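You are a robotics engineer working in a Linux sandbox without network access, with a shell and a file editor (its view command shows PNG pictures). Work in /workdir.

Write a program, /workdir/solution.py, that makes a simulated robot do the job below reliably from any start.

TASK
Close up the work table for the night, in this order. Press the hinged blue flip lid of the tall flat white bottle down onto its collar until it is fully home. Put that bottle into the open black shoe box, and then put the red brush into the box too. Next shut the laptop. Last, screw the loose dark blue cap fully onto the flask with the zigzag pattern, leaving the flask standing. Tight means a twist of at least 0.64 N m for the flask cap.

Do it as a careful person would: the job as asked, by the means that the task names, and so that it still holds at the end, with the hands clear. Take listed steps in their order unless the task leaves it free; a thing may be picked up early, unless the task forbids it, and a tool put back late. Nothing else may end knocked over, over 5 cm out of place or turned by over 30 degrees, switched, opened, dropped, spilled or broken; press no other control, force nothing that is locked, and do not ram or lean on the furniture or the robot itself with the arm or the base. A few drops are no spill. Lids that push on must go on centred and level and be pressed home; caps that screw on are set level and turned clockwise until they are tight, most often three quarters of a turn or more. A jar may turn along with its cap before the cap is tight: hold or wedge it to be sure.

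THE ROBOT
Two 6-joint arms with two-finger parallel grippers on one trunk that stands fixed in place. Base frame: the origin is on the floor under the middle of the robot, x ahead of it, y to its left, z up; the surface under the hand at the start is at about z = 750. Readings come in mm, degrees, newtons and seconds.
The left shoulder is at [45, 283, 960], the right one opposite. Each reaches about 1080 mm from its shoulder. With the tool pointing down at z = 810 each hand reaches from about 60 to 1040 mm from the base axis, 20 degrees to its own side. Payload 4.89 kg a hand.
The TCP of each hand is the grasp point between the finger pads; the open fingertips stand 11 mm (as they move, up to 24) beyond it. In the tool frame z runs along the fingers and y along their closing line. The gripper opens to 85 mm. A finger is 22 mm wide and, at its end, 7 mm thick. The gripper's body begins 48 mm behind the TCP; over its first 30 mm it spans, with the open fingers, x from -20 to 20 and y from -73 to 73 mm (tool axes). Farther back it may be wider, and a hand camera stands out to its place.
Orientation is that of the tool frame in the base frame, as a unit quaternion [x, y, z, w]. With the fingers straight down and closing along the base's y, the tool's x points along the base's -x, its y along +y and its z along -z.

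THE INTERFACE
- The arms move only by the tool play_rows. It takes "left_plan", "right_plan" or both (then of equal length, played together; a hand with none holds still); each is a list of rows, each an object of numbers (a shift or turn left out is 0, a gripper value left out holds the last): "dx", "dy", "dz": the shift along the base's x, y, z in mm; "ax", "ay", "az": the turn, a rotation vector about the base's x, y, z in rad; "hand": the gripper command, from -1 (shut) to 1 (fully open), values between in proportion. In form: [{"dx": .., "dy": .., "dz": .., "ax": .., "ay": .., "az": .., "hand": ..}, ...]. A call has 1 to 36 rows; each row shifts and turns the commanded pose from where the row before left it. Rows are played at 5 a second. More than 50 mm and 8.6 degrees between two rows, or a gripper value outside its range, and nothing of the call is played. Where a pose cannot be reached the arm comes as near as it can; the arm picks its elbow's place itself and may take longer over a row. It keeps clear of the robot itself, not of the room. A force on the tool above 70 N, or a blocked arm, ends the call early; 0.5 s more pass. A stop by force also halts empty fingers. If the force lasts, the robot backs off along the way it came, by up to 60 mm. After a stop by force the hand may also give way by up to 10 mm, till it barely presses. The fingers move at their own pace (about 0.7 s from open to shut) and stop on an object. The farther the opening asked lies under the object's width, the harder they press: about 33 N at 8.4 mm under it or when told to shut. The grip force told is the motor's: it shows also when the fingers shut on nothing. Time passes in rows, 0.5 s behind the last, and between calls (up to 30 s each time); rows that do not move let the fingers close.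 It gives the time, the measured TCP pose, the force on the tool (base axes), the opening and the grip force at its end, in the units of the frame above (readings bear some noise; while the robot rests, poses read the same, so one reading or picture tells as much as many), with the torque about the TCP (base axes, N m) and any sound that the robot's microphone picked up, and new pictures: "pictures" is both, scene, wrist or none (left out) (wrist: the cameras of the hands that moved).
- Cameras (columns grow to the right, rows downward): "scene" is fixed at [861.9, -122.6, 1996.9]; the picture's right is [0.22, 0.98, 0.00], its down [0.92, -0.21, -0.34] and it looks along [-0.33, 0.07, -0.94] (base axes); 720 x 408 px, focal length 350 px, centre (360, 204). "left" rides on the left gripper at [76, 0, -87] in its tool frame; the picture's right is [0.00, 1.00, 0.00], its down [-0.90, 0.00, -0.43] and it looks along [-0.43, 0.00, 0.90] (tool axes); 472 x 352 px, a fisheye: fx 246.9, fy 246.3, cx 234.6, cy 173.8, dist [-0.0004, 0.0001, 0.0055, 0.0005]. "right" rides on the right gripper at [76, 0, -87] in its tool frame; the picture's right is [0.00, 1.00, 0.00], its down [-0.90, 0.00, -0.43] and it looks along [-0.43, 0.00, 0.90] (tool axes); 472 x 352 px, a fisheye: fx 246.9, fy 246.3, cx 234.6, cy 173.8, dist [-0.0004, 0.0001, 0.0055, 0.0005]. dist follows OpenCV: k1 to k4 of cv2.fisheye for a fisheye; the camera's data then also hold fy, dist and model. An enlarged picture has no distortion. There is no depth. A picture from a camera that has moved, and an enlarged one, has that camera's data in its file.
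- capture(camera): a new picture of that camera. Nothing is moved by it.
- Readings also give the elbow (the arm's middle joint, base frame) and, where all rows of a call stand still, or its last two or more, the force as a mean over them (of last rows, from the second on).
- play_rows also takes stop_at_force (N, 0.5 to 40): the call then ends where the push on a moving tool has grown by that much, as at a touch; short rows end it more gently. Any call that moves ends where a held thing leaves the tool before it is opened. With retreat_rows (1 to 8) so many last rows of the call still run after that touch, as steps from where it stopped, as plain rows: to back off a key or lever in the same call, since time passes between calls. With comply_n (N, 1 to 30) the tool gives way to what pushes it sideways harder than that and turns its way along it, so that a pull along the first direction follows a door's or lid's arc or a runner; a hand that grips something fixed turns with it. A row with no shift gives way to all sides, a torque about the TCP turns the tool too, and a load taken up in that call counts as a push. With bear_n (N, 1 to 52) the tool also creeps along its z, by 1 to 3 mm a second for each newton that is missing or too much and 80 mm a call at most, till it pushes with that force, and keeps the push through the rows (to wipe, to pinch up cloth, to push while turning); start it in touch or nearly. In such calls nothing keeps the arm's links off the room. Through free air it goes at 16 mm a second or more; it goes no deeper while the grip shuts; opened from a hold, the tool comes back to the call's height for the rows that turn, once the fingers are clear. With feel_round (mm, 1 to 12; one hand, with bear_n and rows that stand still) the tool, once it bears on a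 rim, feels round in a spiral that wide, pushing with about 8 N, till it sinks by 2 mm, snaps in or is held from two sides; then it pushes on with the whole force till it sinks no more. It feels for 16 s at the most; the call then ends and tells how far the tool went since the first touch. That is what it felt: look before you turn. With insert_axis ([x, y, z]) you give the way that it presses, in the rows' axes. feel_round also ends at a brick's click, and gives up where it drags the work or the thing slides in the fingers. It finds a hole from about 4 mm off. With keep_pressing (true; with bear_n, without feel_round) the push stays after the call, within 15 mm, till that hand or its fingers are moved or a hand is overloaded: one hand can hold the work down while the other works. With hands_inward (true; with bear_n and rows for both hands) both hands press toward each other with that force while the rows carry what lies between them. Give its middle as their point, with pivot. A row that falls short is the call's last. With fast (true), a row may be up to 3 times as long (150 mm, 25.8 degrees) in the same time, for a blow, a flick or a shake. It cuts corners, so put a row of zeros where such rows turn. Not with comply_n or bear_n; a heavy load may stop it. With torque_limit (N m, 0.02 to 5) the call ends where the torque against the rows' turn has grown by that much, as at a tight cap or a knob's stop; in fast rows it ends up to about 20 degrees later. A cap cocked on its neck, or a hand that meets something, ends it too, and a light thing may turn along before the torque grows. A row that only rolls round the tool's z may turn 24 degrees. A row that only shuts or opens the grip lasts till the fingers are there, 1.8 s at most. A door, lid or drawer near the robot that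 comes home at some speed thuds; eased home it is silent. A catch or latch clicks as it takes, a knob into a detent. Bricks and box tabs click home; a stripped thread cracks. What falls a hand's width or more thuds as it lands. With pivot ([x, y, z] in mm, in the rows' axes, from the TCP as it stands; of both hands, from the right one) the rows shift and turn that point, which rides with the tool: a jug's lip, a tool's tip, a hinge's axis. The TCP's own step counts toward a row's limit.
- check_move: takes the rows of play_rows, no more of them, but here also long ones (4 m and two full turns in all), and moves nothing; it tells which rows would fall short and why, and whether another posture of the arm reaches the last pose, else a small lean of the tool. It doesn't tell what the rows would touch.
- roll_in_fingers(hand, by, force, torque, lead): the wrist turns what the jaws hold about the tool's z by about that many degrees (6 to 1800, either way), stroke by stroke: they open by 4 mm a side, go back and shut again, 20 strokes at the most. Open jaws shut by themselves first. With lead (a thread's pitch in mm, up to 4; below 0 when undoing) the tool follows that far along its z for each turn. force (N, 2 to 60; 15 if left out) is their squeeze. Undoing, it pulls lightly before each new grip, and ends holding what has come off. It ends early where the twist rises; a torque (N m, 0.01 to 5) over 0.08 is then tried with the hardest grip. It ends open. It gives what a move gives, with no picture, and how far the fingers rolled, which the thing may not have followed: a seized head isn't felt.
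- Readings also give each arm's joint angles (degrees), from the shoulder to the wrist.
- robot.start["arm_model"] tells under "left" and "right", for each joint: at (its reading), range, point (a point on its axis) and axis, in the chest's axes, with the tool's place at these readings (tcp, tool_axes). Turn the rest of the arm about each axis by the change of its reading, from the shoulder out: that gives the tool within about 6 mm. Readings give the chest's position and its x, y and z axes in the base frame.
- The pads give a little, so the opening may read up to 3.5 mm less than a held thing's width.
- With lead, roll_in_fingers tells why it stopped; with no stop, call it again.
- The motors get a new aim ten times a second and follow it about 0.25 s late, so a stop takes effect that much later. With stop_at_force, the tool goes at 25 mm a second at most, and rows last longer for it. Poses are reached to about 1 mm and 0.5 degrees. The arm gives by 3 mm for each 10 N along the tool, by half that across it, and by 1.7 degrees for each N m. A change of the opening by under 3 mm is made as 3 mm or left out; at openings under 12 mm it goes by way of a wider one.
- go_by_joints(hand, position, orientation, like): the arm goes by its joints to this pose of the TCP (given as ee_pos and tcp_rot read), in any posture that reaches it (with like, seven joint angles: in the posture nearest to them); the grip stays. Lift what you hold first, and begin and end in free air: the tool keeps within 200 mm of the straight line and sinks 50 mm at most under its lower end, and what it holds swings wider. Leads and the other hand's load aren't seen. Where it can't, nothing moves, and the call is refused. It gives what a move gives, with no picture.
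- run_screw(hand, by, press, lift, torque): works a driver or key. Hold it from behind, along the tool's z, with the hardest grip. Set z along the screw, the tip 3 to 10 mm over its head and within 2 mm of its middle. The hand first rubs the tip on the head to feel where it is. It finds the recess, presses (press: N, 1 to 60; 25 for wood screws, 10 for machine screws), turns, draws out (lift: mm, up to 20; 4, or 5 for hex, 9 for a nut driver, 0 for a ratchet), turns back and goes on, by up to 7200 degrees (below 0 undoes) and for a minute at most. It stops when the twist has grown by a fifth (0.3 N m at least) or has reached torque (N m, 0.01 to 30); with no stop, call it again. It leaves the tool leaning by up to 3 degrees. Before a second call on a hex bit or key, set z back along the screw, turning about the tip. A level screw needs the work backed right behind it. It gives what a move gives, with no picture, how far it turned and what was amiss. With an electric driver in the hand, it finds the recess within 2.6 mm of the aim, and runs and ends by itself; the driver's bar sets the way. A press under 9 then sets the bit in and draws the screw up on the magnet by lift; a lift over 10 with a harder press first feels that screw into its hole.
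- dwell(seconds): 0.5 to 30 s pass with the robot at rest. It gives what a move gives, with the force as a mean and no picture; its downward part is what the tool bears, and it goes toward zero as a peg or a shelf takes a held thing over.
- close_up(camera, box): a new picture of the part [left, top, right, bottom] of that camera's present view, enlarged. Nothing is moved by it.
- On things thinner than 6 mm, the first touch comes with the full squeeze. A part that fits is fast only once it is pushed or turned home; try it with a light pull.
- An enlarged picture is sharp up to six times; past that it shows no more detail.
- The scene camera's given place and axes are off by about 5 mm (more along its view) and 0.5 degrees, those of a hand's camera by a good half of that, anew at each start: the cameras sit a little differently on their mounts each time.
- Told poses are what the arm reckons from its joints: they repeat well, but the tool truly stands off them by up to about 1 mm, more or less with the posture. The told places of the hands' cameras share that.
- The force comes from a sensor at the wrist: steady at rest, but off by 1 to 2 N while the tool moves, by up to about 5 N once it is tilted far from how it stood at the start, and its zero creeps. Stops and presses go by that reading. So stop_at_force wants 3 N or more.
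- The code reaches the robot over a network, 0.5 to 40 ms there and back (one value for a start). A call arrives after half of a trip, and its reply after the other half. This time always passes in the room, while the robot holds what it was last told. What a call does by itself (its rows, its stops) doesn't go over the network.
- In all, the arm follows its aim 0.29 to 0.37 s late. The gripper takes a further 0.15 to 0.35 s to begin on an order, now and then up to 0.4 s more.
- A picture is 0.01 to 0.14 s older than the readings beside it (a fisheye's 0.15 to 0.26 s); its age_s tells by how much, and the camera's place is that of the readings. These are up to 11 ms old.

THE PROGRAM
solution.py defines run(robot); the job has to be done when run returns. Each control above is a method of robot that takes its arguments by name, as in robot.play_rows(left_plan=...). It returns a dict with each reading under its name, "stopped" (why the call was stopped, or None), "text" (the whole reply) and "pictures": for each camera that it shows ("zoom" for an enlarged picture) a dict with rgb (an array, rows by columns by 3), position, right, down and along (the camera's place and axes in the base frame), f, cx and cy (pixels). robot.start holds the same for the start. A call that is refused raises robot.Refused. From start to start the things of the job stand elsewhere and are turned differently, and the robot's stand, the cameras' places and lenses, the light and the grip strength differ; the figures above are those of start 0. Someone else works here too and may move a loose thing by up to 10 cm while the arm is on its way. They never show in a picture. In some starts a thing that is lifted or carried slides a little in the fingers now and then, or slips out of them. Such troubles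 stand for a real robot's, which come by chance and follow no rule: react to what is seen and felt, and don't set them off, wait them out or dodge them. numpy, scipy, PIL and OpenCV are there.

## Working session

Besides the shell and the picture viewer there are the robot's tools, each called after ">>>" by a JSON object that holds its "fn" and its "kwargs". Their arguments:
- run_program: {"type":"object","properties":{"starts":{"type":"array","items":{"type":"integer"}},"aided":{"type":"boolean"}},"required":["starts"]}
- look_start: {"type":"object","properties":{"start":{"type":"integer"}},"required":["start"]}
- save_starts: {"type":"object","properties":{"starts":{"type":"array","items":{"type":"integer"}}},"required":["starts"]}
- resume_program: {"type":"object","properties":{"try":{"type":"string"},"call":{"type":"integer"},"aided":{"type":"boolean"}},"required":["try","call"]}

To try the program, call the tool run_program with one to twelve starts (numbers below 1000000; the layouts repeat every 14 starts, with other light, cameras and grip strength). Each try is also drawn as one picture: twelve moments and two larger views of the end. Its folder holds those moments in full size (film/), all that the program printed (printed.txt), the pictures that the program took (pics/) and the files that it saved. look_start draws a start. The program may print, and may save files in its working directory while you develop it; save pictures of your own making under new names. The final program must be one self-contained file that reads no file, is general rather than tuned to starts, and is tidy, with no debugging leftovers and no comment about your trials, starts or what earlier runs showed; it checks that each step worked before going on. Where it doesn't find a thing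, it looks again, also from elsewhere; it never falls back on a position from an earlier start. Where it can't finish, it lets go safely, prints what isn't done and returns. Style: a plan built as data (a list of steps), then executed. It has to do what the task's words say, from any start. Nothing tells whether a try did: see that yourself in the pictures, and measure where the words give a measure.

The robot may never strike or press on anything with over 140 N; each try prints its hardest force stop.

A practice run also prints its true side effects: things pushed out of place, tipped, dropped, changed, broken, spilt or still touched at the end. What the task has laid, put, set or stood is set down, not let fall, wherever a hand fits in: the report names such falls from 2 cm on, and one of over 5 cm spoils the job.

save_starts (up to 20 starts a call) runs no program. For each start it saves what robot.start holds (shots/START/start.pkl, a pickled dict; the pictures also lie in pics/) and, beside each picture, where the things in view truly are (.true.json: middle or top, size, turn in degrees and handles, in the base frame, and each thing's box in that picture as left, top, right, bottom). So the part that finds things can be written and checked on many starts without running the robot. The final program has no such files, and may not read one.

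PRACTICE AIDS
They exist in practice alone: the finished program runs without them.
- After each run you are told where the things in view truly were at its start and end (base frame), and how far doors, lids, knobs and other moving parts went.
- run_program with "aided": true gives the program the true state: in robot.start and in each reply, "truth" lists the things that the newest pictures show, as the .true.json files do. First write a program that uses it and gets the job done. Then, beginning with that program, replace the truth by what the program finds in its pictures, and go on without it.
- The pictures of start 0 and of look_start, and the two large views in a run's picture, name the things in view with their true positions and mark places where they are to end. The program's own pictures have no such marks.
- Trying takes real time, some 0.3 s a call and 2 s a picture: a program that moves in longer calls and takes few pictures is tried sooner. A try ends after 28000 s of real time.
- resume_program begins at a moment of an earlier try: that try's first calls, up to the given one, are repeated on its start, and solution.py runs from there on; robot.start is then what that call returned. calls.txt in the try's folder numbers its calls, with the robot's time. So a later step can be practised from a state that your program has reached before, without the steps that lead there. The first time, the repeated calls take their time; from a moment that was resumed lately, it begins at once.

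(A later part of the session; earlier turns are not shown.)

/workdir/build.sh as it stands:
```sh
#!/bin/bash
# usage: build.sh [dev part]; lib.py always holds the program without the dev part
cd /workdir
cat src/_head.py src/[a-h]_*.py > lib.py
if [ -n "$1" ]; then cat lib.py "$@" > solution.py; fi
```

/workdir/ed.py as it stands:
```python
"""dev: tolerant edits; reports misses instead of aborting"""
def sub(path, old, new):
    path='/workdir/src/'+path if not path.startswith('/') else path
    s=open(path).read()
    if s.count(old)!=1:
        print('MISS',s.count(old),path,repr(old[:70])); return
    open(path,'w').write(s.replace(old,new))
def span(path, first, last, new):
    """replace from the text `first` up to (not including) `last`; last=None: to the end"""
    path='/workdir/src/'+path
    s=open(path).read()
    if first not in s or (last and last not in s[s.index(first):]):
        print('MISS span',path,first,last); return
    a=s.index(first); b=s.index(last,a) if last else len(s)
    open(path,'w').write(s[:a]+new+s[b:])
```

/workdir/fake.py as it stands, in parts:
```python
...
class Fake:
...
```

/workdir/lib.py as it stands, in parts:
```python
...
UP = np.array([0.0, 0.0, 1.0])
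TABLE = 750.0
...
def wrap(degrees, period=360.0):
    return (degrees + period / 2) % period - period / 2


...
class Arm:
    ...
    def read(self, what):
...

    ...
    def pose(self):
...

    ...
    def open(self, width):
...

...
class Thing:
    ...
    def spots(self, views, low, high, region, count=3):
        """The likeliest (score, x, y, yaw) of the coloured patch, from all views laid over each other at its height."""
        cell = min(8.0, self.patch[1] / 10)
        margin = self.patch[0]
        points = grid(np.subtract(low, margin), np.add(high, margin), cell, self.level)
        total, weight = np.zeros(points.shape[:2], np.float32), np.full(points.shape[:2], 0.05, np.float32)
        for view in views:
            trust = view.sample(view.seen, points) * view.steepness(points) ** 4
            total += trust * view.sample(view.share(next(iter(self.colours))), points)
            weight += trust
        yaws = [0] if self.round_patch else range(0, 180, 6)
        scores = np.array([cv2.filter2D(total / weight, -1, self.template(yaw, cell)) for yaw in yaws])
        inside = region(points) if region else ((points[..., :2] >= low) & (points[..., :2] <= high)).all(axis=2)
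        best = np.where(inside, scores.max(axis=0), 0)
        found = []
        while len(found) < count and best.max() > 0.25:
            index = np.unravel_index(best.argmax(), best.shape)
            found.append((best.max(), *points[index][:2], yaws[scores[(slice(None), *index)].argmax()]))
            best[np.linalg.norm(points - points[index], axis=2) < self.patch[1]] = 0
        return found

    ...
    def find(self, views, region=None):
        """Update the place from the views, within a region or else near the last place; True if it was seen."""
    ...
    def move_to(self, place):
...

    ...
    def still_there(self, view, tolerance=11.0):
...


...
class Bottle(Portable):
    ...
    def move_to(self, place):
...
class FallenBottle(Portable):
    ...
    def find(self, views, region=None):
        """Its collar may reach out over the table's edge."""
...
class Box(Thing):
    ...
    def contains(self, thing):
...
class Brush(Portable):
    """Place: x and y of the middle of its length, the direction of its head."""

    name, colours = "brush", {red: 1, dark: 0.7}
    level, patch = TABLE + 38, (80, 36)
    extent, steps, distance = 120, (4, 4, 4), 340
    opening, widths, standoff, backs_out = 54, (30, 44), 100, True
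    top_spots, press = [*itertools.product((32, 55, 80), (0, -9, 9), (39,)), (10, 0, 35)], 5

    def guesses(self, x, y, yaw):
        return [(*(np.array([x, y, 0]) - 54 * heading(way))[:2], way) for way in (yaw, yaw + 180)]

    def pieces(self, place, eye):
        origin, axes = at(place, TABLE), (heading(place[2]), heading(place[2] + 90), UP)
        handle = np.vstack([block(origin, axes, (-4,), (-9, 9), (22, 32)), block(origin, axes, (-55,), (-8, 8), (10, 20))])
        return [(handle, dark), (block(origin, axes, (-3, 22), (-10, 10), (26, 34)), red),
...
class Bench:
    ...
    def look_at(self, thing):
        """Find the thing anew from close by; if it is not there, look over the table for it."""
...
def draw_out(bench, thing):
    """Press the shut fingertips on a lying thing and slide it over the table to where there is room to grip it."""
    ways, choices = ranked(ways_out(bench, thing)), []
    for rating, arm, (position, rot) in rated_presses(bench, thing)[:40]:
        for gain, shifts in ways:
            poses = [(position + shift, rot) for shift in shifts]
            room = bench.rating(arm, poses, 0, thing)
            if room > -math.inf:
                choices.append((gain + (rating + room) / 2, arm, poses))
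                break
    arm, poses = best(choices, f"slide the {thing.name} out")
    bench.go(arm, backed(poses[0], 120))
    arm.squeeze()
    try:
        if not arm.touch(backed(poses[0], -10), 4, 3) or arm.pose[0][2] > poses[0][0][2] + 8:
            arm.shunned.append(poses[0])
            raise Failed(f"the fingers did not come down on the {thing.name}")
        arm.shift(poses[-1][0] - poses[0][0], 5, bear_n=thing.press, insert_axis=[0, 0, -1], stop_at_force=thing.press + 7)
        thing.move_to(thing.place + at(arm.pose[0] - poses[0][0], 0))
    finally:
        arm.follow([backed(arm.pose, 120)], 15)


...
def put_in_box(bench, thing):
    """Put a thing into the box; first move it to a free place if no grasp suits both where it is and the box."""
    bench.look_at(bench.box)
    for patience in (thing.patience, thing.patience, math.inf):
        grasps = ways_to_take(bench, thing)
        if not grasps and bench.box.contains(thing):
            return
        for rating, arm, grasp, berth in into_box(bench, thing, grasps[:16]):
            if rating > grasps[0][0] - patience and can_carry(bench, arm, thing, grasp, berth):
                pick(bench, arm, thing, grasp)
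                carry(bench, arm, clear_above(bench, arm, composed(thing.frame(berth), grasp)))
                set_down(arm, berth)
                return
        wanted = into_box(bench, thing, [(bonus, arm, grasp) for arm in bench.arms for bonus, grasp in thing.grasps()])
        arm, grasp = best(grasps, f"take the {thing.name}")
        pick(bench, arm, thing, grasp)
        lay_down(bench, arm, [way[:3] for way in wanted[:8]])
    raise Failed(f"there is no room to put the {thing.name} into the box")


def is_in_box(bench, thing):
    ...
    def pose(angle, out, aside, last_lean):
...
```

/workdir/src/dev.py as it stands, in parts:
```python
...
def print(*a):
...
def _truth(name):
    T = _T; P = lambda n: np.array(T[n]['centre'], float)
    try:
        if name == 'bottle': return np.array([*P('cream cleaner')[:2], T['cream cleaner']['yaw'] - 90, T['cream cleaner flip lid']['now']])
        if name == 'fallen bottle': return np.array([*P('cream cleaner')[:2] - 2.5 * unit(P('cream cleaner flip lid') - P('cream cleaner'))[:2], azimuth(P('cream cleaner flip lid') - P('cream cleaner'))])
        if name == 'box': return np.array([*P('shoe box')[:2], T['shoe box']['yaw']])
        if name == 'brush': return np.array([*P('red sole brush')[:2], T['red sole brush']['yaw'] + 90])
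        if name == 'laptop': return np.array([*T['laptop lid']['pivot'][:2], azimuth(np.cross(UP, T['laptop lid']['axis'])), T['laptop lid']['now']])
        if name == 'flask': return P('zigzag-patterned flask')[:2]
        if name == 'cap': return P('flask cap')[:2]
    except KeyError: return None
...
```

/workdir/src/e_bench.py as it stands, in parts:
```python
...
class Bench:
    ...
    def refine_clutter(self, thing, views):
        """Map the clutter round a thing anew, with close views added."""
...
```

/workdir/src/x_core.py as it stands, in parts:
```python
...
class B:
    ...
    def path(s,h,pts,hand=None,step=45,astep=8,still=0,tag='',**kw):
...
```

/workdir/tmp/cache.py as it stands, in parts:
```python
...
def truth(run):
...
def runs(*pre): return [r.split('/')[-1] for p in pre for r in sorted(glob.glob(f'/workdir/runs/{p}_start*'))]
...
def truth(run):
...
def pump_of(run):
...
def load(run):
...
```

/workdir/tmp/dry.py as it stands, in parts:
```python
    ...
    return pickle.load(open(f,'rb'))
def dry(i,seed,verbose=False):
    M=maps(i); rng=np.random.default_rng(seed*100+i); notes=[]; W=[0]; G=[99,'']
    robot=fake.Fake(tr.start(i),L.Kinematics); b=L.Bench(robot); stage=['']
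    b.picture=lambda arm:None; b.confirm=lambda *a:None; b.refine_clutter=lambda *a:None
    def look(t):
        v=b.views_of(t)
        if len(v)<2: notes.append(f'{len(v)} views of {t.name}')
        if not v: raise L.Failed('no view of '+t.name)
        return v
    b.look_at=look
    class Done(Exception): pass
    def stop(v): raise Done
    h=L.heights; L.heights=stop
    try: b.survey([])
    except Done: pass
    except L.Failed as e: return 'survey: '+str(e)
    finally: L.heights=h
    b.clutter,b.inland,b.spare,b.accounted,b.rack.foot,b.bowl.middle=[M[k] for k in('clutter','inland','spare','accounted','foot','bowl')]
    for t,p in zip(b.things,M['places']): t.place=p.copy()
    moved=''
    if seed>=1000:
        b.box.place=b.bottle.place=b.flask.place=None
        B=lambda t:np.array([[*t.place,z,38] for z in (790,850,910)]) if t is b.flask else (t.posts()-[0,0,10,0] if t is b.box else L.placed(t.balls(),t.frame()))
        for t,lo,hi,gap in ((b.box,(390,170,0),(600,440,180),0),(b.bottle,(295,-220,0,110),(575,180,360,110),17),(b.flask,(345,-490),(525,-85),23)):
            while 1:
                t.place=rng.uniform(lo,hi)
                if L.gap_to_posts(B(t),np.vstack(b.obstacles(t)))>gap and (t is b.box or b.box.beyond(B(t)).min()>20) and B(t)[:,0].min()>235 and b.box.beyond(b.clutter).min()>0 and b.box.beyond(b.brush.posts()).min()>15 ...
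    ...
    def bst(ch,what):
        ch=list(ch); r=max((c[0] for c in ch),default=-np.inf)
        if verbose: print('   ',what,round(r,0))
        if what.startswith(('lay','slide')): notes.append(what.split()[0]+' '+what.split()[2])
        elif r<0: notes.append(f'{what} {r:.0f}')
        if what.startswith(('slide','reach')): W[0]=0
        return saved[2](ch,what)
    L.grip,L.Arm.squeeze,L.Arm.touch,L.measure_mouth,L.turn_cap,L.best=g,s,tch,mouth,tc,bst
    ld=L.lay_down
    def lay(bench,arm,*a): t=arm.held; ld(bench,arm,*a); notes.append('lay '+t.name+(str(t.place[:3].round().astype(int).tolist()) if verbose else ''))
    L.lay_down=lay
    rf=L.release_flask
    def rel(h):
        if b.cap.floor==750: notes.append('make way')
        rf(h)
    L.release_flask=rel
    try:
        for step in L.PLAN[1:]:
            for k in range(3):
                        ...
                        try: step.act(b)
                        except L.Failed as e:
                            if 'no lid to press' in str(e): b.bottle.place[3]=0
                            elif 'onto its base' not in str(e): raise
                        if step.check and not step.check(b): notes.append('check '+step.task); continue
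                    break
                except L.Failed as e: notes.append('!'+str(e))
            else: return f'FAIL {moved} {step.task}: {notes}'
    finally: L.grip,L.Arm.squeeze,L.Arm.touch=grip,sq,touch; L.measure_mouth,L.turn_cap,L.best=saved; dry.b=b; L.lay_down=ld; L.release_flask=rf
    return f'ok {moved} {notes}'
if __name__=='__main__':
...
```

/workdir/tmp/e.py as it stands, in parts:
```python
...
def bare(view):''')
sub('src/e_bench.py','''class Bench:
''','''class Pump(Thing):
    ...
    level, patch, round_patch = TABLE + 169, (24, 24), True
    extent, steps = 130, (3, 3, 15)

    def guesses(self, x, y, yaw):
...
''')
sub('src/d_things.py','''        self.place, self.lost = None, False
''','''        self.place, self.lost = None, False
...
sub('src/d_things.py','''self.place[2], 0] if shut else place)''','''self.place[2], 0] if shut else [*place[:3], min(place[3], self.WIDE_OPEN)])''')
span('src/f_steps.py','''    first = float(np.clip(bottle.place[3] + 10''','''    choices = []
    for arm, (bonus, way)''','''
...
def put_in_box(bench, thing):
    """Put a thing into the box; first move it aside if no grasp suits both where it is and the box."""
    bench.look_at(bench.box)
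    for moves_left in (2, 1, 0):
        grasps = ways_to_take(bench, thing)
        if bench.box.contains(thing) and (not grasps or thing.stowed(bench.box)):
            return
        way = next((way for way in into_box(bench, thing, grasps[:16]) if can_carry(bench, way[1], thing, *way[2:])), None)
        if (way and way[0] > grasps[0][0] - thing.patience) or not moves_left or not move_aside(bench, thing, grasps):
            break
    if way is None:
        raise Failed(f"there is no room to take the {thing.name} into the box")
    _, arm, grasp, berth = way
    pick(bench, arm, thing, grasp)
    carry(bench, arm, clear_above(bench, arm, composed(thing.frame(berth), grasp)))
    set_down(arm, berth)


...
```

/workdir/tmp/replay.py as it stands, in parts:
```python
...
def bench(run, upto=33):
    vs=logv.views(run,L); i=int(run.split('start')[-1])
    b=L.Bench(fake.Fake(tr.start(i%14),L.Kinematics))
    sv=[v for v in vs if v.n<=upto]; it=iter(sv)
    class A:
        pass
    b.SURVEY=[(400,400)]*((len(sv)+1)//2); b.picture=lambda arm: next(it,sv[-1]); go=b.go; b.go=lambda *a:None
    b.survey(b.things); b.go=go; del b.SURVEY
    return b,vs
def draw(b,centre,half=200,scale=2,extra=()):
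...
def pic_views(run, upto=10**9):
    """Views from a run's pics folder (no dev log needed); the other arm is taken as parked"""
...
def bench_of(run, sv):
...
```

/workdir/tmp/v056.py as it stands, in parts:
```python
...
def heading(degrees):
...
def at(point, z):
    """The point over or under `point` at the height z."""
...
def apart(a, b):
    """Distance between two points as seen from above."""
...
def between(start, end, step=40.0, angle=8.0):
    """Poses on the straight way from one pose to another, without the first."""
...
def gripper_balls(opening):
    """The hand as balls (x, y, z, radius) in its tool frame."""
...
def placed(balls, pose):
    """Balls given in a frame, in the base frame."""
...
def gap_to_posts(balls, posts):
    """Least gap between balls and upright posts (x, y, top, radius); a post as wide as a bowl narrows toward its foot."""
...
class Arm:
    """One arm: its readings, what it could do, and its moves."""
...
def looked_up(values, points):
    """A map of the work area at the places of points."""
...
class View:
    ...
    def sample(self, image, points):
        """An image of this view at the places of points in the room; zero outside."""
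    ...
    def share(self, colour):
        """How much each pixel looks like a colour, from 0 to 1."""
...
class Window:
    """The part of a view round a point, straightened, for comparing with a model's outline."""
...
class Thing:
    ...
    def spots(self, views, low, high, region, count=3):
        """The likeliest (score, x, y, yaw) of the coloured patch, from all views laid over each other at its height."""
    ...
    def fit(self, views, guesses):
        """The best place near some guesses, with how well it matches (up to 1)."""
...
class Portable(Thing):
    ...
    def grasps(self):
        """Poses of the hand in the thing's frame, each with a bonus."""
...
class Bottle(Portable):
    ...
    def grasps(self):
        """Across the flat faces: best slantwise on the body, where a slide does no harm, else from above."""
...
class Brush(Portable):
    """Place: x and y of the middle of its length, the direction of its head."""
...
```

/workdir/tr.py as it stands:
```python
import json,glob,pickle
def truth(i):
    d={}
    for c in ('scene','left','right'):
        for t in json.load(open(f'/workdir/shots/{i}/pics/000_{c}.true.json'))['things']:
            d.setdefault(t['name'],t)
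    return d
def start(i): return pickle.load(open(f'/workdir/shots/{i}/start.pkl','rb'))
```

```bash
cd /workdir && sed -i "s#'src/#'#" tmp/e.py && python3 - <<'EOF'
s=open('/workdir/tmp/e.py').read()
s=s.replace('''box."""
    bench.look_at(bench.box)
    for moves_left''','''box."""
    if thing.lost and is_in_box(bench, thing):
        return
    bench.look_at(bench.box)
    for moves_left''').replace("if bench.box.contains(thing) and (not grasps or thing.stowed(bench.box)):","if not grasps and bench.box.contains(thing):")
open('/workdir/tmp/e.py','w').write(s)
EOF
python3 -c "import sys; sys.path.insert(0,'.'); exec(open('tmp/e.py').read())" && ./build.sh && echo ok; cat tmp/resume.py
cat > tmp/q.py <<'EOF'
import sys; sys.path.insert(0,'tmp')
from cache import *
from lib import *
E=[]
for run in runs(*sys.argv[1:]):
    sv,close=load(run); p=pump_of(run); s=run[-3:]
    b=bench_of(run,sv); P=b.pump; T=truth(run)
    e=lambda:f' {P.quality:.2f} {P.place[0]-p[0]:+.0f} {P.place[1]-p[1]:+.0f} {P.place[2]%360:.0f} |'
    s+=e(); p0=P.place.copy()
    if close:
        P.find(sv+close); s+=e(); P.place=p0; P.find(close); s+=e()
    bt=T['cream cleaner']; tb=np.array([*bt['centre'][:2],bt['yaw']-90,110])
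    def eb():
        d=b.bottle.place-tb; d[2]=wrap(d[2]); return f' {d.round().astype(int).tolist()}'
    s+=eb(); vs=pic_views(run,52); w=[v for v in vs if v.n>sv[-1].n][:3]; b.bottle.find(w); s+=eb()
    print(s,flush=True)
EOF
(python3 tmp/q.py 056 046 > tmp/a.txt & python3 tmp/q.py 057 052 > tmp/b.txt; wait); cat tmp/a.txt tmp/b.txt
```

```text
ok

# ---- dev: resume harness
import sys as _sys; _sys.path.insert(0, '/workdir')
import tr as _tr
_run2 = run
def run(robot):
    st = dict(_tr.start(0)); pics = st['pictures']; first = Rig.__init__
    st0 = dict(st); st.update(robot.start); st['pictures'] = pics
    def init(self, r):
        class R: start = st0
        first(self, R); self.robot = r; self.state.update({k: v for k, v in st.items() if k != 'pictures'})
        for a in self.arms:
            a.model = Kinematics(st0['arm_model'][a.name], np.array(st['chest position']))
    Rig.__init__ = init
    for t in _tr_truth(robot): _T[t['name']] = t
    PLAN[1:] = STEPS
    _run2(robot)
def _tr_truth(robot): return robot.start.get('truth', [])
124 0.70 +4 -2 200 | 0.83 +1 -1 208 | 0.89 -1 -0 213 | [2, -2, -4, 0] [0, 0, -1, 0]
125 0.63 -3 +2 208 | 0.80 -1 +1 207 | 0.86 -1 -1 213 | [-1, 1, -1, 1] [0, 1, -1, -1]
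126 0.68 -0 -4 204 | 0.79 -1 -3 207 | 0.84 -0 -0 212 | [0, -4, -1, 1] [1, -1, -3, 4]
127 0.72 +0 -2 212 | 0.77 -0 -1 212 | 0.79 -1 +1 214 | [3, -1, -3, 1] [0, 0, -1, -6]
128 0.71 -3 +0 208 | 0.79 -2 -1 210 | 0.80 -2 -3 217 | [-2, 0, 0, 0] [0, 0, 0, 2]
129 0.74 -1 +2 207 | 0.78 -1 +2 212 | 0.86 -0 +2 216 | [0, 3, 1, 1] [0, 1, 2, -2]
130 0.74 +3 -1 206 | 0.75 +2 -2 211 | 0.84 +1 -4 214 | [2, 1, 1, 2] [0, -1, 1, -2]
131 0.82 -1 +2 208 | 0.84 -2 +1 211 | 0.84 -2 -1 211 | [1, 3, 1, 2] [-2, 0, 0, -2]
132 0.73 -1 +1 208 | 0.78 -1 +0 209 | 0.82 -2 +0 212 | [0, 2, 3, 0] [0, 0, 0, 2]
133 0.76 -1 +2 207 | 0.83 -2 +1 212 | 0.88 -2 +1 216 | [-1, 2, 0, -1] [0, 2, 1, 2]
134 0.74 -2 -1 205 | 0.83 -1 -0 207 | 0.86 -2 -1 211 | [-2, -2, -2, 0] [1, 0, -1, 0]
135 0.71 -0 +0 208 | 0.83 -0 -1 209 | 0.84 +1 -2 212 | [3, 0, 2, -1] [2, 0, 1, -1]
100 0.61 +1 +1 203 | 0.81 -1 +1 209 | 0.86 -2 +0 216 | [3, 3, 3, -2] [1, 2, -1, -4]
101 0.72 +3 +1 210 | 0.77 +2 -0 209 | 0.83 +1 -2 211 | [2, 1, 0, 4] [1, 0, 0, -2]
102 0.74 -1 -1 205 | 0.82 -1 -1 213 | 0.81 -1 -2 216 | [-1, 0, 2, 3] [-1, 0, -1, -2]
103 0.68 -1 -1 209 | 0.80 -1 +0 211 | 0.87 -2 +2 213 | [1, -2, -5, 1] [0, 1, 0, 4]
104 0.68 -1 -1 208 | 0.73 -1 -1 209 | 0.80 -1 -1 209 | [0, 0, 4, 0] [1, 0, 0, 3]
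105 0.78 -1 -1 207 | [-2, -1, -2, 0] [-1, -1, 1, 3]
106 0.67 -2 -4 205 | 0.80 -1 -2 209 | 0.87 -2 -1 212 | [0, -1, -5, -4] [-2, -1, 3, -6]
107 0.72 -2 -0 206 | 0.81 -2 +0 212 | 0.83 -2 -0 213 | [-2, 1, 0, 0] [-1, 1, 0, 2]
108 0.72 +3 -3 201 | [5, 0, -1, -1] [1, 0, 0, -8]
109 0.63 +0 +1 206 | 0.61 +0 -1 206 | 0.62 +4 -5 203 | [0, 1, -1, -2] [0, 0, -2, 0]
110 0.77 -2 +2 211 | 0.75 -2 +0 209 | 0.86 -2 -2 214 | [-1, 3, 0, -1] [-2, -1, -1, -3]
111 0.58 -1 -2 207 | 0.80 -1 -1 212 | 0.78 -1 -2 213 | [0, -1, -1, 0] [-1, 1, -1, -3]
136 0.61 +2 -2 204 | 0.80 +0 -1 210 | 0.83 -0 -1 211 | [2, -4, -1, 1] [1, 0, -1, -4]
137 0.57 -0 +2 207 | 0.65 -1 +2 206 | 0.56 -2 +2 205 | [-1, 2, 1, 4] [0, 0, -1, 1]
138 0.41 +0 +0 194 | 0.68 -2 -0 208 | 0.79 -3 -2 215 | [-1, 3, -1, 6] [-2, 0, 1, -1]
139 0.62 -4 +2 207 | [-1, 3, -2, -2] [0, 2, 0, -2]
140 0.68 -3 -2 209 | 0.81 -2 -0 210 | 0.92 -1 +1 212 | [-1, -4, -2, 1] [1, 0, -1, 4]
141 0.81 -6 -0 208 | [-5, 1, 0, -1] [2, 0, 0, 15]
142 0.70 -6 +1 209 | 0.76 -3 +1 211 | 0.73 -2 -1 221 | [-4, 2, 0, -1] [-1, 0, 0, 6]
143 0.65 -8 +4 211 | 0.70 -5 +3 208 | 0.82 +46 +119 111 | [-4, 3, 0, -1] [0, 0, 1, 2]
144 0.79 -1 -2 208 | 0.87 -1 -1 212 | 0.90 -1 +1 212 | [0, -3, -1, 6] [1, 0, 2, 6]
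145 0.74 -0 -1 205 | 0.83 -0 -2 208 | 0.86 -0 -2 214 | [1, -1, -1, 1] [0, -1, 0, 0]
146 0.73 -1 -2 209 | 0.76 -1 -2 210 | 0.78 -2 -2 211 | [1, -2, 1, -1] [0, 0, 1, -3]
147 0.74 -0 +3 207 | 0.72 +0 +2 209 | 0.85 +0 -2 217 | [2, 2, 0, 0] [2, -1, 1, -2]
112 0.43 -2 -2 209 | 0.83 -1 -0 210 | 0.88 +0 -0 210 | [0, -3, -2, 0] [0, -1, -1, 2]
113 0.84 +2 -5 206 | 0.80 +1 -3 210 | 0.87 -1 -1 214 | [4, -4, -2, 1] [0, -2, -2, 1]
114 0.70 -1 +3 210 | 0.74 -1 +1 208 | 0.76 +1 -1 208 | [-2, 3, 1, -4] [0, 0, -1, 7]
115 0.56 +4 -2 195 | 0.80 +1 -1 207 | 0.89 -1 -2 213 | [4, -2, 0, 3] [2, 1, -1, -9]
116 0.77 -2 +1 206 | 0.82 -1 +0 212 | 0.84 +1 -2 213 | [-1, 2, 2, 0] [0, 1, -1, -3]
117 0.70 -3 +0 210 | 0.79 -1 -0 210 | 0.83 +0 -0 210 | [1, 0, 2, -2] [0, -2, 0, -2]
118 0.73 +1 -1 207 | 0.78 +0 -1 210 | 0.83 +0 -0 211 | [3, -1, 3, 0] [0, 0, 0, 1]
119 0.71 +1 -1 211 | 0.72 +1 -1 210 | 0.73 +0 -1 212 | [4, -2, -2, -1] [-1, 0, -1, -8]
120 0.73 +1 +1 207 | 0.80 +1 +2 210 | 0.85 -1 +1 211 | [2, 1, -3, 0] [-1, -1, 1, 0]
121 0.70 -3 -5 208 | 0.74 -2 -3 211 | 0.65 +0 +3 215 | [-2, -5, 1, 0] [0, 0, -2, 4]
122 0.62 +0 +5 211 | 0.60 -0 +2 212 | 0.76 -1 -3 216 | [-1, 3, -1, 1] [0, 0, 1, 5]
123 0.61 -2 -2 204 | 0.67 -2 -1 204 | 0.64 -1 -1 204 | [-2, -1, -3, 1] [0, 1, 0, -3]
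```

```bash
cd /workdir && python3 - <<'EOF'
import sys; sys.path.insert(0,'.')
from ed import *
sub('e_bench.py','''    extent, steps = 130, (3, 3, 15)
''','''    extent, steps, enough = 130, (3, 3, 15), 0.25
''')
s=open('tmp/dry.py').read()
a=s.index("RUNS={"); b=s.index("def dry(")
s=s[:a]+'''import cache
ALL={int(r.split('start')[1]):r for r in cache.runs('046','052','056','057','058','059','06?')}
def maps(i):
    """i: a layout (below 14) or a start number that was run"""
    n=i if i>=14 else 126+i if 126+i<138 else 112+i
    f=f'/workdir/tmp/map{n}.pkl'
    if not os.path.exists(f):
        sv,close=cache.load(ALL[n]); b=bench_of(ALL[n],sv)
        if close:
            old=b.brush.place.copy(); b.brush.find(close)
            if L.apart(old,b.brush.place)<15: b.refine_clutter(b.brush,close)
            else: b.brush.place=old
        pickle.dump(dict(clutter=b.clutter,inland=b.inland,spare=b.spare,accounted=b.accounted,foot=b.rack.foot,bowl=b.bowl.middle,pump=b.pump.place,true_pump=cache.pump_of(ALL[n]),places=[t.place for t in b.things]),open(f,'wb'))
    return pickle.load(open(f,'rb'))
'''+s[b:]
s=s.replace("fake.Fake(tr.start(i),","fake.Fake(tr.start(i%14),")
s=s.replace("    for t,p in zip(b.things,M['places'])","""    b.pump.place=M['pump']; tp=M['true_pump']; TP=np.array([[*(L.at(tp,z)+o*L.heading(210)),r] for o,z,r in ((0,889,22),(0,919,12),(16,919,5),(24,919,5))])
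    fol=L.Arm.follow
    def follow(arm,poses,*a,**k):
        last=arm.pose
        for c in poses:
            for p in L.between(last,c,15):
                if L.apart(p[0],tp)<260: G[0]=min(G[0],L.gap_to_posts(L.placed(L.gripper_balls(arm.opening),p),TP))
            last=c
        return fol(arm,poses,*a,**k)
    L.Arm.follow=follow
    for t,p in zip(b.things,M['places'])""")
s=s.replace("ld=L.lay_down","ld=L.put_down").replace("L.lay_down=lay","L.put_down=lay").replace("L.lay_down=ld;","L.put_down=ld; L.Arm.follow=fol;")
s=s.replace("return f'ok {moved} {notes}'","return f'ok pump {G[0]:.0f} {moved} {notes}'")
open('tmp/dry.py','w').write(s)
EOF
./build.sh; rm -f tmp/map*.pkl; (timeout 570 python3 tmp/dry.py 'range(124,136)' '[0]' > tmp/a.txt 2>&1 & timeout 570 python3 tmp/dry.py 'range(136,148)' '[0]' > tmp/b.txt 2>&1; wait); cat tmp/a.txt tmp/b.txt
```

```text
124 0 30s ok pump 12  ['lay brush']
125 0 36s ok pump 26  ['slide brush']
126 0 33s ok pump 14  ['lay brush', 'make way']
127 0 31s ok pump 11  ['lay brush']
128 0 43s ok pump 13  ['lay brush']
129 0 29s ok pump 26  ['slide brush']
130 0 32s ok pump 12  ['lay brush']
131 0 31s ok pump 13  ['lay brush', 'lay cap']
132 0 43s ok pump 12  ['lay brush', 'take the cap -9', 'lay cap']
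133 0 31s ok pump 13  ['lay brush']
134 0 42s ok pump 13  ['lay brush']
135 0 30s ok pump 11  ['lay brush']
136 0 32s ok pump 12  ['lay brush']
137 0 27s ok pump 45  ['lay cap', 'make way']
138 0 32s ok pump 14  ['lay brush']
139 0 22s ok pump 30  ['slide brush']
140 0 33s ok pump 32  ['slide brush', 'lay brush', 'make way']
141 0 27s ok pump 17  ['lay brush']
142 0 32s ok pump 30  ['slide brush', 'lay cap', 'make way']
143 0 44s FAIL  screw the cap onto the flask: ['slide brush', 'lay brush', 'lay brush', 'hold the flask and turn the cap -inf', '!there is no room to hold the flask and turn the cap', 'hold the flask and turn the cap -inf', '!there is no room to hold the flask and turn the cap', 'hold the flask and turn the cap -inf', '!there is no room to hold the flask and turn the cap']
144 0 30s ok pump 12  ['lay brush']
145 0 31s ok pump 12  ['lay brush']
146 0 34s ok pump 32  ['slide brush']
147 0 30s ok pump 10  ['lay brush']
```

```bash
cd /workdir && cat > tmp/q.py <<'EOF'
import sys; sys.path.insert(0,'tmp')
from dry import *
ib=L.into_box
def into(bench,thing,ways):
    r=ib(bench,thing,ways); print('    into',thing.name,len(ways),[(round(w[0]),w[1].name) for w in ways[:2]],[(round(w[0]),w[1].name,w[2][0].round().tolist()) for w in r[:3]]); return r
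L.into_box=into
print(dry(143,0,True)[:60]); b=dry.b
im=draw(b,(520,0),330,1)
cv2.imwrite('tmp/m.png',im)
EOF
python3 tmp/q.py
```

```text
    reach the flip lid 66.0
    into bottle 4 [(-40, 'right'), (-40, 'right')] [(-40, 'right', [0.0, 0.0, 180.0]), (-40, 'right', [0.0, 0.0, 180.0]), (-40, 'right', [0.0, 0.0, 180.0])]
    slide the brush out 34.0
    into brush 4 [(-6, 'right'), (-9, 'left')] [(-29, 'left', [84.0, 0.0, 36.0]), (-42, 'left', [84.0, 0.0, 36.0]), (-44, 'left', [84.0, 0.0, 36.0])]
    into brush 48 [(0, 'left'), (0, 'left')] [(0, 'left', [45.0, 0.0, 36.0]), (0, 'left', [45.0, 0.0, 36.0]), (0, 'left', [45.0, 0.0, 36.0])]
    into brush 16 [(52, 'left'), (52, 'left')] [(29, 'left', [65.0, 0.0, 36.0]), (20, 'left', [65.0, 0.0, 36.0]), (-1, 'left', [45.0, 0.0, 36.0])]
    into brush 48 [(0, 'left'), (0, 'left')] [(0, 'left', [45.0, 0.0, 36.0]), (0, 'left', [45.0, 0.0, 36.0]), (0, 'left', [45.0, 0.0, 36.0])]
    into brush 16 [(52, 'left'), (52, 'left')] [(29, 'left', [65.0, 0.0, 36.0]), (20, 'left', [65.0, 0.0, 36.0]), (-1, 'left', [45.0, 0.0, 36.0])]
    reach the laptop's lid 80.0
  the laptop's lid was pressed down to -22.5 mm from shut
    hold the flask and turn the cap -inf
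    hold the flask and turn the cap -inf
    hold the flask and turn the cap -inf
FAIL  screw the cap onto the flask: ['slide brush', 'lay bru
```

View /workdir/tmp/m.png

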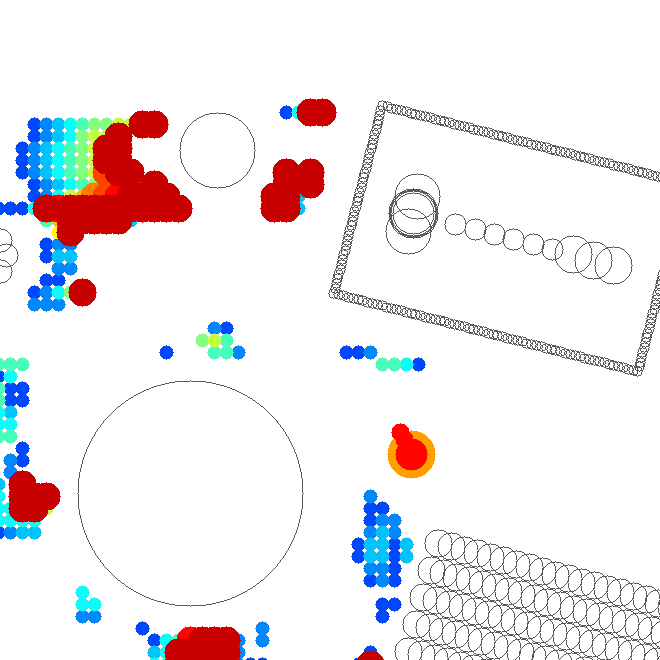

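```bash
cd /workdir && python3 - <<'EOF'
import sys; sys.path.insert(0,'.')
from ed import *
sub('f_steps.py','for moves_left in (2, 1, 0):\n        grasps = ways_to_take','for moves in range(3):\n        grasps = ways_to_take')
sub('f_steps.py','''        if (way and way[0] > grasps[0][0] - thing.patience) or not moves_left or not move_aside(bench, thing, grasps):
''','''        roomy = way and way[0] > grasps[0][0] - thing.patience - 30 * moves
        if roomy or moves == 2 or not move_aside(bench, thing, grasps):
''')
EOF
echo 'STEPS = [PLAN[3], PLAN[-1]]; ATTEMPTS = 5' > tmp/x_steps.py; ./build.sh src/dev.py tmp/resume.py tmp/x_steps.py; cat tmp/dv.sh
```

```text
#!/bin/bash
# dv.sh RUN_START FROM TO : filtered dev log
sed -n "/^${2:-1}\./,/^${3:-9}\./p" /workdir/runs/$1/dev.txt | grep -v "force on the tool changed" | sed 's/the commanded pose.*one//; s/ M \[[^]]*\]//; s/^ *//' | cut -c1-${W:-160}
```

>>> {"fn": "resume_program", "kwargs": {"try": "057_start137", "call": 198, "aided": true}}

```text
start 137: the program ran to its end; ended at 1084 s after 497 calls; force stops 0; side effects: none; picture: runs/058_start137/film.png
truly, at the start (base frame, mm): cream cleaner flip lid middle [481.0, -114.0, 974.0], turned to 110.0 degrees (shut 0.0, open 150.0); cream cleaner middle [463.0, -139.0, 853.0], turned -36.0 degrees; shoe box middle [497.0, 350.0, 808.0], turned -56.0 degrees; red sole brush middle [618.0, 124.0, 770.0], turned 97.0 degrees; laptop lid middle [778.0, 218.0, 866.0], turned to 111.0 degrees (shut 0.0, open 111.0); zigzag-patterned flask middle [467.0, -489.0, 850.0], turned -102.0 degrees; foam cleaner pump middle [696.0, 27.0, 908.0], slid to -0.0 (shut 0.0, open 13.0); pump collar middle [700.0, 29.0, 823.0], turned -60.0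 degrees; foam cleaner bottle middle [700.0, 29.0, 812.0], turned -60.0 degrees
truly, at the end (base frame, mm): cream cleaner flip lid middle [553.0, 268.0, 964.0], turned to -0.0 degrees (shut 0.0, open 150.0); cream cleaner middle [553.0, 268.0, 857.0], turned 34.0 degrees; shoe box middle [497.0, 350.0, 808.0], turned -56.0 degrees; red sole brush middle [382.0, 91.0, 770.0], turned 87.0 degrees; laptop lid middle [778.0, 218.0, 866.0], turned to 111.0 degrees (shut 0.0, open 111.0); zigzag-patterned flask middle [467.0, -489.0, 850.0], turned -102.0 degrees
truly, parts that move: cream cleaner flip lid turns from 0 (shut) to 150 (open) degrees: 110 at the start, -0 to 110 on the way, -0 at the end; laptop lid turns from 0 (shut) to 111 (open) degrees: 111 at the start, 111 to 111 on the way, 111 at the end; foam cleaner pump slides from 0 (shut) to 13 (open) mm: -0 at the start, -0 to -0 on the way, -0 at the end; laptop space key slides from 0 (shut) to 2 (open) mm: -0 at the start, -0 to -0 on the way, -0 at the end; tongue of the black right trainer turns from 0 (shut) to 50 (open) degrees: -0 at the start, -0 to -0 on the way, -0 at the end; tongue of the black left trainer turns from 0 (shut) to 50 (open) degrees: -0 at the start, -0 to -0 on the way, -0 at the end; laptop backspace key slides from 0 (shut) to 2 (open) mm: -0 at the start, -0 to -0 on the way, -0 at the end; laptop enter key slides from 0 (shut) to 2 (open) mm: -0 at the start, -0 to -0 on the way, -0 at the end
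1. find the things on the table
  not found: brush
  not found: brush
  not found: brush
  not found: brush
  not found: brush
Not done: find the things on the table; put the brush into the box
```

```bash
cd /workdir && grep "brush" runs/058_start137/dev.txt | head -4; cat > tmp/q.py <<'EOF'
import sys; sys.path.insert(0,'tmp')
from replay import *
vs=[v for v in pic_views('057_start137',320) if v.n>230]
c=np.array([382,91,775.]); row=[]
for v in [v for v in vs if v.n in(255,258,272,286,289,306,316)]:
    w=L.Window(v,c,120,200)
    row.append(np.vstack([np.clip(v.sample(v.rgb,w.points)[...,::-1]*220,0,255)]+[np.dstack([255*v.sample(v.share(f),w.points)]*3) for f in (L.red,L.dark)]))
cv2.imwrite('tmp/m.png',np.hstack(row))
sv=[v for v in vs if 250<v.n<283]; br=L.Brush()
print(br.spots(sv,*L.WORK_AREA,None))
print(br.fit(sv,[(380,91,-3)]))
b=bench_of('057_start137',sv); print([ (p,L.looked_up(b.inland,np.array([[p,90,0.]]))) for p in (330,380,430)])
EOF
python3 tmp/q.py
```

```text
    [find 31] brush 10v False q0.15 None 
    [find 62] brush 10v False q0.15 None 
    [find 93] brush 10v False q0.22 None 
  not found: brush
[(np.float32(0.40173262), np.float64(232.79999999999987), np.float64(-615.9999999999991), 60), (np.float32(0.31060693), np.float64(419.99999999999955), np.float64(96.80000000000541), 168)]
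(array([372.4,  94.7,  -3.2]), np.float64(0.04161482898442479))
[(330, array([6.])), (380, array([54.])), (430, array([102.]))][ WARN:0@3.024] global loadsave.cpp:1063 imwrite_ Unsupported depth image for selected encoder is fallbacked to CV_8U.
```

View /workdir/tmp/m.png

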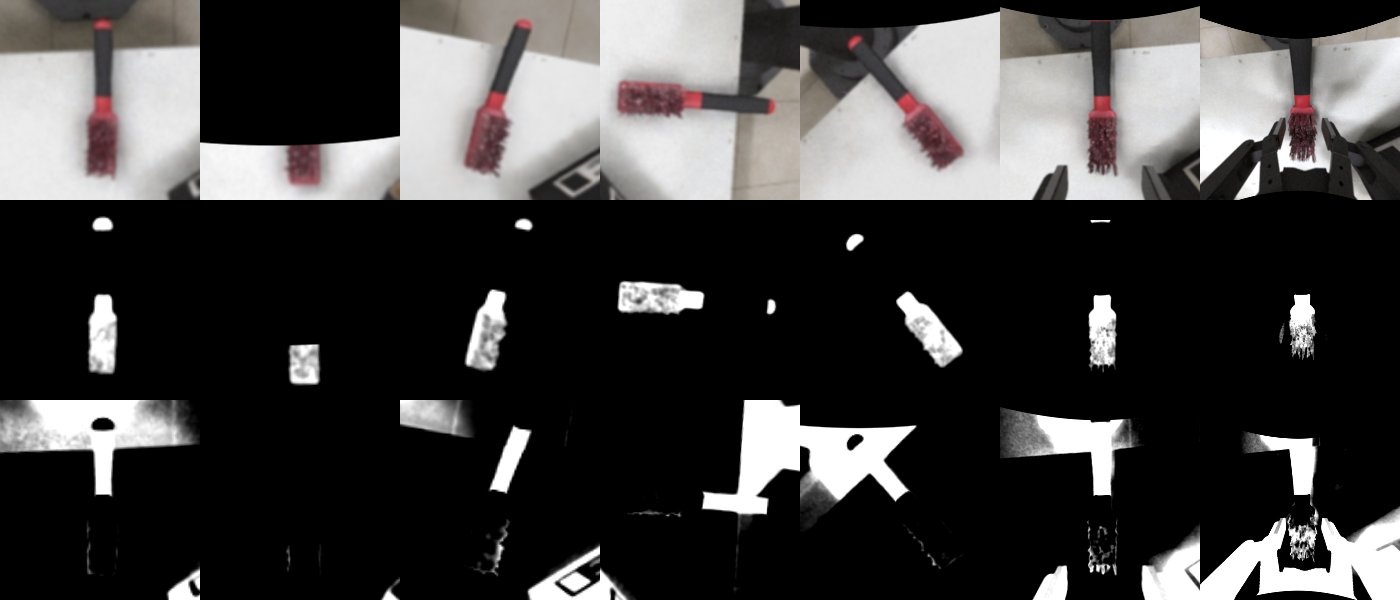

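```bash
cd /workdir && python3 - <<'EOF'
import sys; sys.path.insert(0,'.')
from ed import *
sub('d_things.py','''    """Place: x and y of the middle of its length, the direction of its head."""''','''    """Place: x and y of the middle of its length, the direction of its head, and 1 if it lies on its back, else 0."""''')
sub('d_things.py','''    extent, steps, distance = 120, (4, 4, 4), 340
    enough = 0.25  # it shows less red when it lies on its back or side
''','''    extent, steps, tries, distance = 120, (4, 4, 4, 0), 3, 340
    enough = 0.25  # its bristles are less red than its back
''')
sub('d_things.py','''way) for way in (yaw, yaw + 180)]

    def pieces(self, place, eye):
        origin, axes = at(place, TABLE), (heading(place[2]), heading(place[2] + 90), UP)
''','''way, over) for way in (yaw, yaw + 180) for over in (0, 1)]

    def pieces(self, place, eye):
        origin, axes = at(place, TABLE + 38 * place[3]), (heading(place[2]), heading(place[2] + 90), -UP if place[3] else UP)
''')
sub('d_things.py','best.max() > 0.25','best.max() > 0.2')
sub('f_steps.py','thing.move_to(thing.place + at(arm.pose[0] - poses[0][0], 0))','thing.place[:2] += (arm.pose[0] - poses[0][0])[:2]')
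EOF
./build.sh; cat > tmp/q.py <<'EOF'
import sys; sys.path.insert(0,'tmp')
from cache import *
from lib import *
if sys.argv[1]=='056':
    vs=[v for v in pic_views('057_start137',320) if v.n>230]; sv=[v for v in vs if 250<v.n<283]
    b=bench_of('057_start137',sv); br=b.brush; print(br.place,br.quality)
    for ns in ((232,236,239),(286,289,292)): print(br.find([v for v in vs if v.n in ns]),br.place,br.quality)
    for v in vs:
        if v.n>305: print(br.still_there(v),round(br.quality,2))
for run in runs(*sys.argv[1:]):
    sv,close=load(run); t=truth(run)['red sole brush']; tb=np.array([*t['centre'][:2],t['yaw']+90,0]); br=Brush(); s=run[-3:]
    def e():
        d=br.place-tb; d[2]=wrap(d[2]); return f' {br.quality:.2f} {d.round().astype(int).tolist()}'
    br.find(sv,lambda p:(p[...,0]>260)&(p[...,1]>-560)); s+=e()
    if close: br.find(close); s+=e()
    print(s,end=' | ',flush=True)
EOF
(python3 tmp/q.py 056 046 > tmp/a.txt & python3 tmp/q.py 057 052 > tmp/b.txt; wait); cat tmp/a.txt tmp/b.txt
```

```text
[378.3  94.8 356.7   1. ] 0.5719732140390741
True [379.5  93.5 356.1   1. ] 0.6271371563355166
True [379.5  92.8 356.7   1. ] 0.6347801847685511
True 0.67
True 0.64
True 0.64
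True 0.54
124 0.82 [6, -1, 1, 0] 0.92 [1, 0, 1, 0] | 125 0.78 [1, 1, 1, 0] 0.89 [0, 0, 0, 0] | 126 0.85 [2, -3, 0, 0] 0.85 [1, -1, 1, 0] | 127 0.77 [2, -1, 1, 0] 0.81 [3, 0, 1, 0] | 128 0.84 [-1, 1, 1, 0] 0.88 [0, -1, 1, 0] | 129 0.84 [1, 3, 0, 0] 0.91 [2, 2, 0, 0] | 130 0.80 [5, 2, 1, 0] 0.82 [2, -1, -1, 0] | 131 0.82 [0, 3, 1, 0] 0.89 [0, 1, 1, 0] | 132 0.67 [2, 1, 1, 0] 0.88 [0, 0, 1, 0] | 133 0.84 [1, 3, 1, 0] 0.90 [0, 2, 1, 0] | 134 0.75 [-1, 1, 2, 0] 0.86 [1, 0, 1, 0] | 135 0.75 [2, 5, 3, 0] 0.90 [3, 0, 1, 0] | 100 0.80 [3, 4, 3, 0] 0.89 [0, 1, 0, 0] | 101 0.80 [5, 2, 1, 0] 0.80 [2, 1, 0, 0] | 102 0.76 [1, 1, 1, 0] 0.87 [1, 0, -1, 0] | 103 0.84 [1, 1, 2, 0] 0.91 [0, 1, 0, 0] | 104 0.63 [2, 1, 1, 0] 0.88 [2, 1, 1, 0] | 105 0.83 [0, -1, 1, 0] | 106 0.79 [0, 0, 3, 0] 0.89 [-1, -2, 0, 0] | 107 0.77 [0, 4, 3, 0] 0.91 [0, 1, 1, 0] | 108 0.83 [4, 0, 2, 0] | 109 0.77 [0, 2, 0, 0] 0.85 [0, -3, -1, 0] | 110 0.81 [0, 4, 2, 0] 0.88 [0, 0, 1, 0] | 111 0.83 [1, -2, 1, 0] 0.88 [2, 0, 1, 0] | 136 0.81 [3, -2, 4, 0] 0.88 [2, 1, 1, 0] | 137 0.77 [2, 3, 0, 0] 0.85 [1, 1, 0, 0] | 138 0.78 [1, 2, 3, 0] 0.88 [0, 0, 1, 0] | 139 0.83 [-1, 4, 1, 0] | 140 0.83 [0, 1, 1, 0] 0.92 [1, 0, 0, 0] | 141 0.85 [-4, 1, 2, 0] | 142 0.84 [-3, 2, 1, 0] 0.86 [0, -1, 0, 0] | 143 0.80 [-3, 3, 0, 0] 0.83 [1, 1, 0, 1] | 144 0.78 [0, -1, 1, 0] 0.92 [1, 0, 0, 0] | 145 0.83 [1, 0, 1, 0] 0.90 [1, -1, 1, 0] | 146 0.65 [3, -1, 2, 0] 0.87 [2, -1, 0, 0] | 147 0.82 [1, 4, 1, 0] 0.91 [3, 0, 1, 0] | 112 0.79 [3, -2, 0, 0] 0.89 [1, -1, -1, 0] | 113 0.84 [5, -2, 2, 0] 0.89 [1, -1, 0, 0] | 114 0.79 [2, 3, 1, 0] 0.81 [1, 1, 0, 0] | 115 0.76 [5, 0, 1, 0] 0.90 [1, -1, 0, 0] | 116 0.76 [0, 3, 0, 0] 0.92 [1, 0, -1, 0] | 117 0.81 [1, 2, 1, 0] 0.89 [1, 0, 0, 0] | 118 0.64 [4, -2, 0, 0] 0.91 [1, -1, 0, 0] | 119 0.82 [4, 2, 2, 0]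 0.83 [3, 1, 2, 0] | 120 0.82 [3, 2, 1, 0] 0.91 [1, 2, 1, 0] | 121 0.75 [0, -1, 3, 0] 0.76 [1, 2, 4, 0] | 122 0.80 [3, 5, 2, 0] 0.86 [4, 0, 2, 0] | 123 0.81 [-2, 0, 0, 0] 0.90 [-1, 0, 0, 0] | 
```

```bash
cd /workdir && ./build.sh src/dev.py tmp/resume.py tmp/x_steps.py
```

```text
(no output)
```

>>> {"fn": "resume_program", "kwargs": {"try": "057_start137", "call": 198, "aided": true}}

```text
start 137: the program ran to its end; ended at 516 s after 92 calls; force stops 0; side effects: none; picture: runs/059_start137/film.png
truly, at the start (base frame, mm): cream cleaner flip lid middle [481.0, -114.0, 974.0], turned to 110.0 degrees (shut 0.0, open 150.0); cream cleaner middle [463.0, -139.0, 853.0], turned -36.0 degrees; shoe box middle [497.0, 350.0, 808.0], turned -56.0 degrees; red sole brush middle [618.0, 124.0, 770.0], turned 97.0 degrees; laptop lid middle [778.0, 218.0, 866.0], turned to 111.0 degrees (shut 0.0, open 111.0); zigzag-patterned flask middle [467.0, -489.0, 850.0], turned -102.0 degrees; foam cleaner pump middle [696.0, 27.0, 908.0], slid to -0.0 (shut 0.0, open 13.0); pump collar middle [700.0, 29.0, 823.0], turned -60.0 degrees; foam cleaner bottle middle [700.0, 29.0, 812.0], turned -60.0 degrees
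truly, at the end (base frame, mm): cream cleaner flip lid middle [553.0, 268.0, 964.0], turned to -0.0 degrees (shut 0.0, open 150.0); cream cleaner middle [553.0, 268.0, 857.0], turned 34.0 degrees; shoe box middle [497.0, 350.0, 808.0], turned -56.0 degrees; red sole brush middle [472.0, 388.0, 774.0], turned -146.0 degrees; laptop lid middle [778.0, 218.0, 866.0], turned to 111.0 degrees (shut 0.0, open 111.0); zigzag-patterned flask middle [467.0, -489.0, 850.0], turned -102.0 degrees
truly, parts that move: cream cleaner flip lid turns from 0 (shut) to 150 (open) degrees: 110 at the start, -0 to 110 on the way, -0 at the end; laptop lid turns from 0 (shut) to 111 (open) degrees: 111 at the start, 111 to 111 on the way, 111 at the end; foam cleaner pump slides from 0 (shut) to 13 (open) mm: -0 at the start, -0 to -0 on the way, -0 at the end; laptop esc key slides from 0 (shut) to 2 (open) mm: -0 at the start, -0 to -0 on the way, -0 at the end; laptop grave key slides from 0 (shut) to 2 (open) mm: -0 at the start, -0 to -0 on the way, -0 at the end; laptop one key slides from 0 (shut) to 2 (open) mm: -0 at the start, -0 to -0 on the way, -0 at the end; laptop three key slides from 0 (shut) to 2 (open) mm: -0 at the start, -0 to -0 on the way, -0 at the end; laptop tab key slides from 0 (shut) to 2 (open) mm: -0 at the start, -0 to -0 on the way, -0 at the end
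1. find the things on the table
2. put the brush into the box
3. take the hands clear
Done.
```

```bash
cd /workdir && grep -E "hold|pick" runs/059_start137/dev.txt | cut -c1-170 | sed -n '1,3p;$p'; echo 'STEPS = [PLAN[1], PLAN[-1]]; ATTEMPTS = 4' > tmp/x_steps.py; ./build.sh src/dev.py tmp/resume.py tmp/x_steps.py
```

```text
    [pick] brush left [45.  0. 36.] z [ 0.  0. -1.]
      [hold 65 t=460.1] brush tcp [423.  90. 796.] w 32.0 g 40.3 F [-0.3, 0.9, -0.9] M [-0.17, -0.05, -0.01] in hand [42.  0. 16.] tilt 179
      [hold 66 t=461.0] brush tcp [423.  90. 808.] w 32.0 g 40.0 F [0.2, 1.1, -0.6] M [-0.19, 0.04, -0.01] in hand [42.  1. 16.] tilt 179
      [hold 71 t=481.9] brush tcp [449. 423. 790.] w 55.6 g 0.1 F [-0.3, 0.9, 0.1] M [-0.14, -0.06, 0.03] in hand [42.  0. 16.] tilt 179
```

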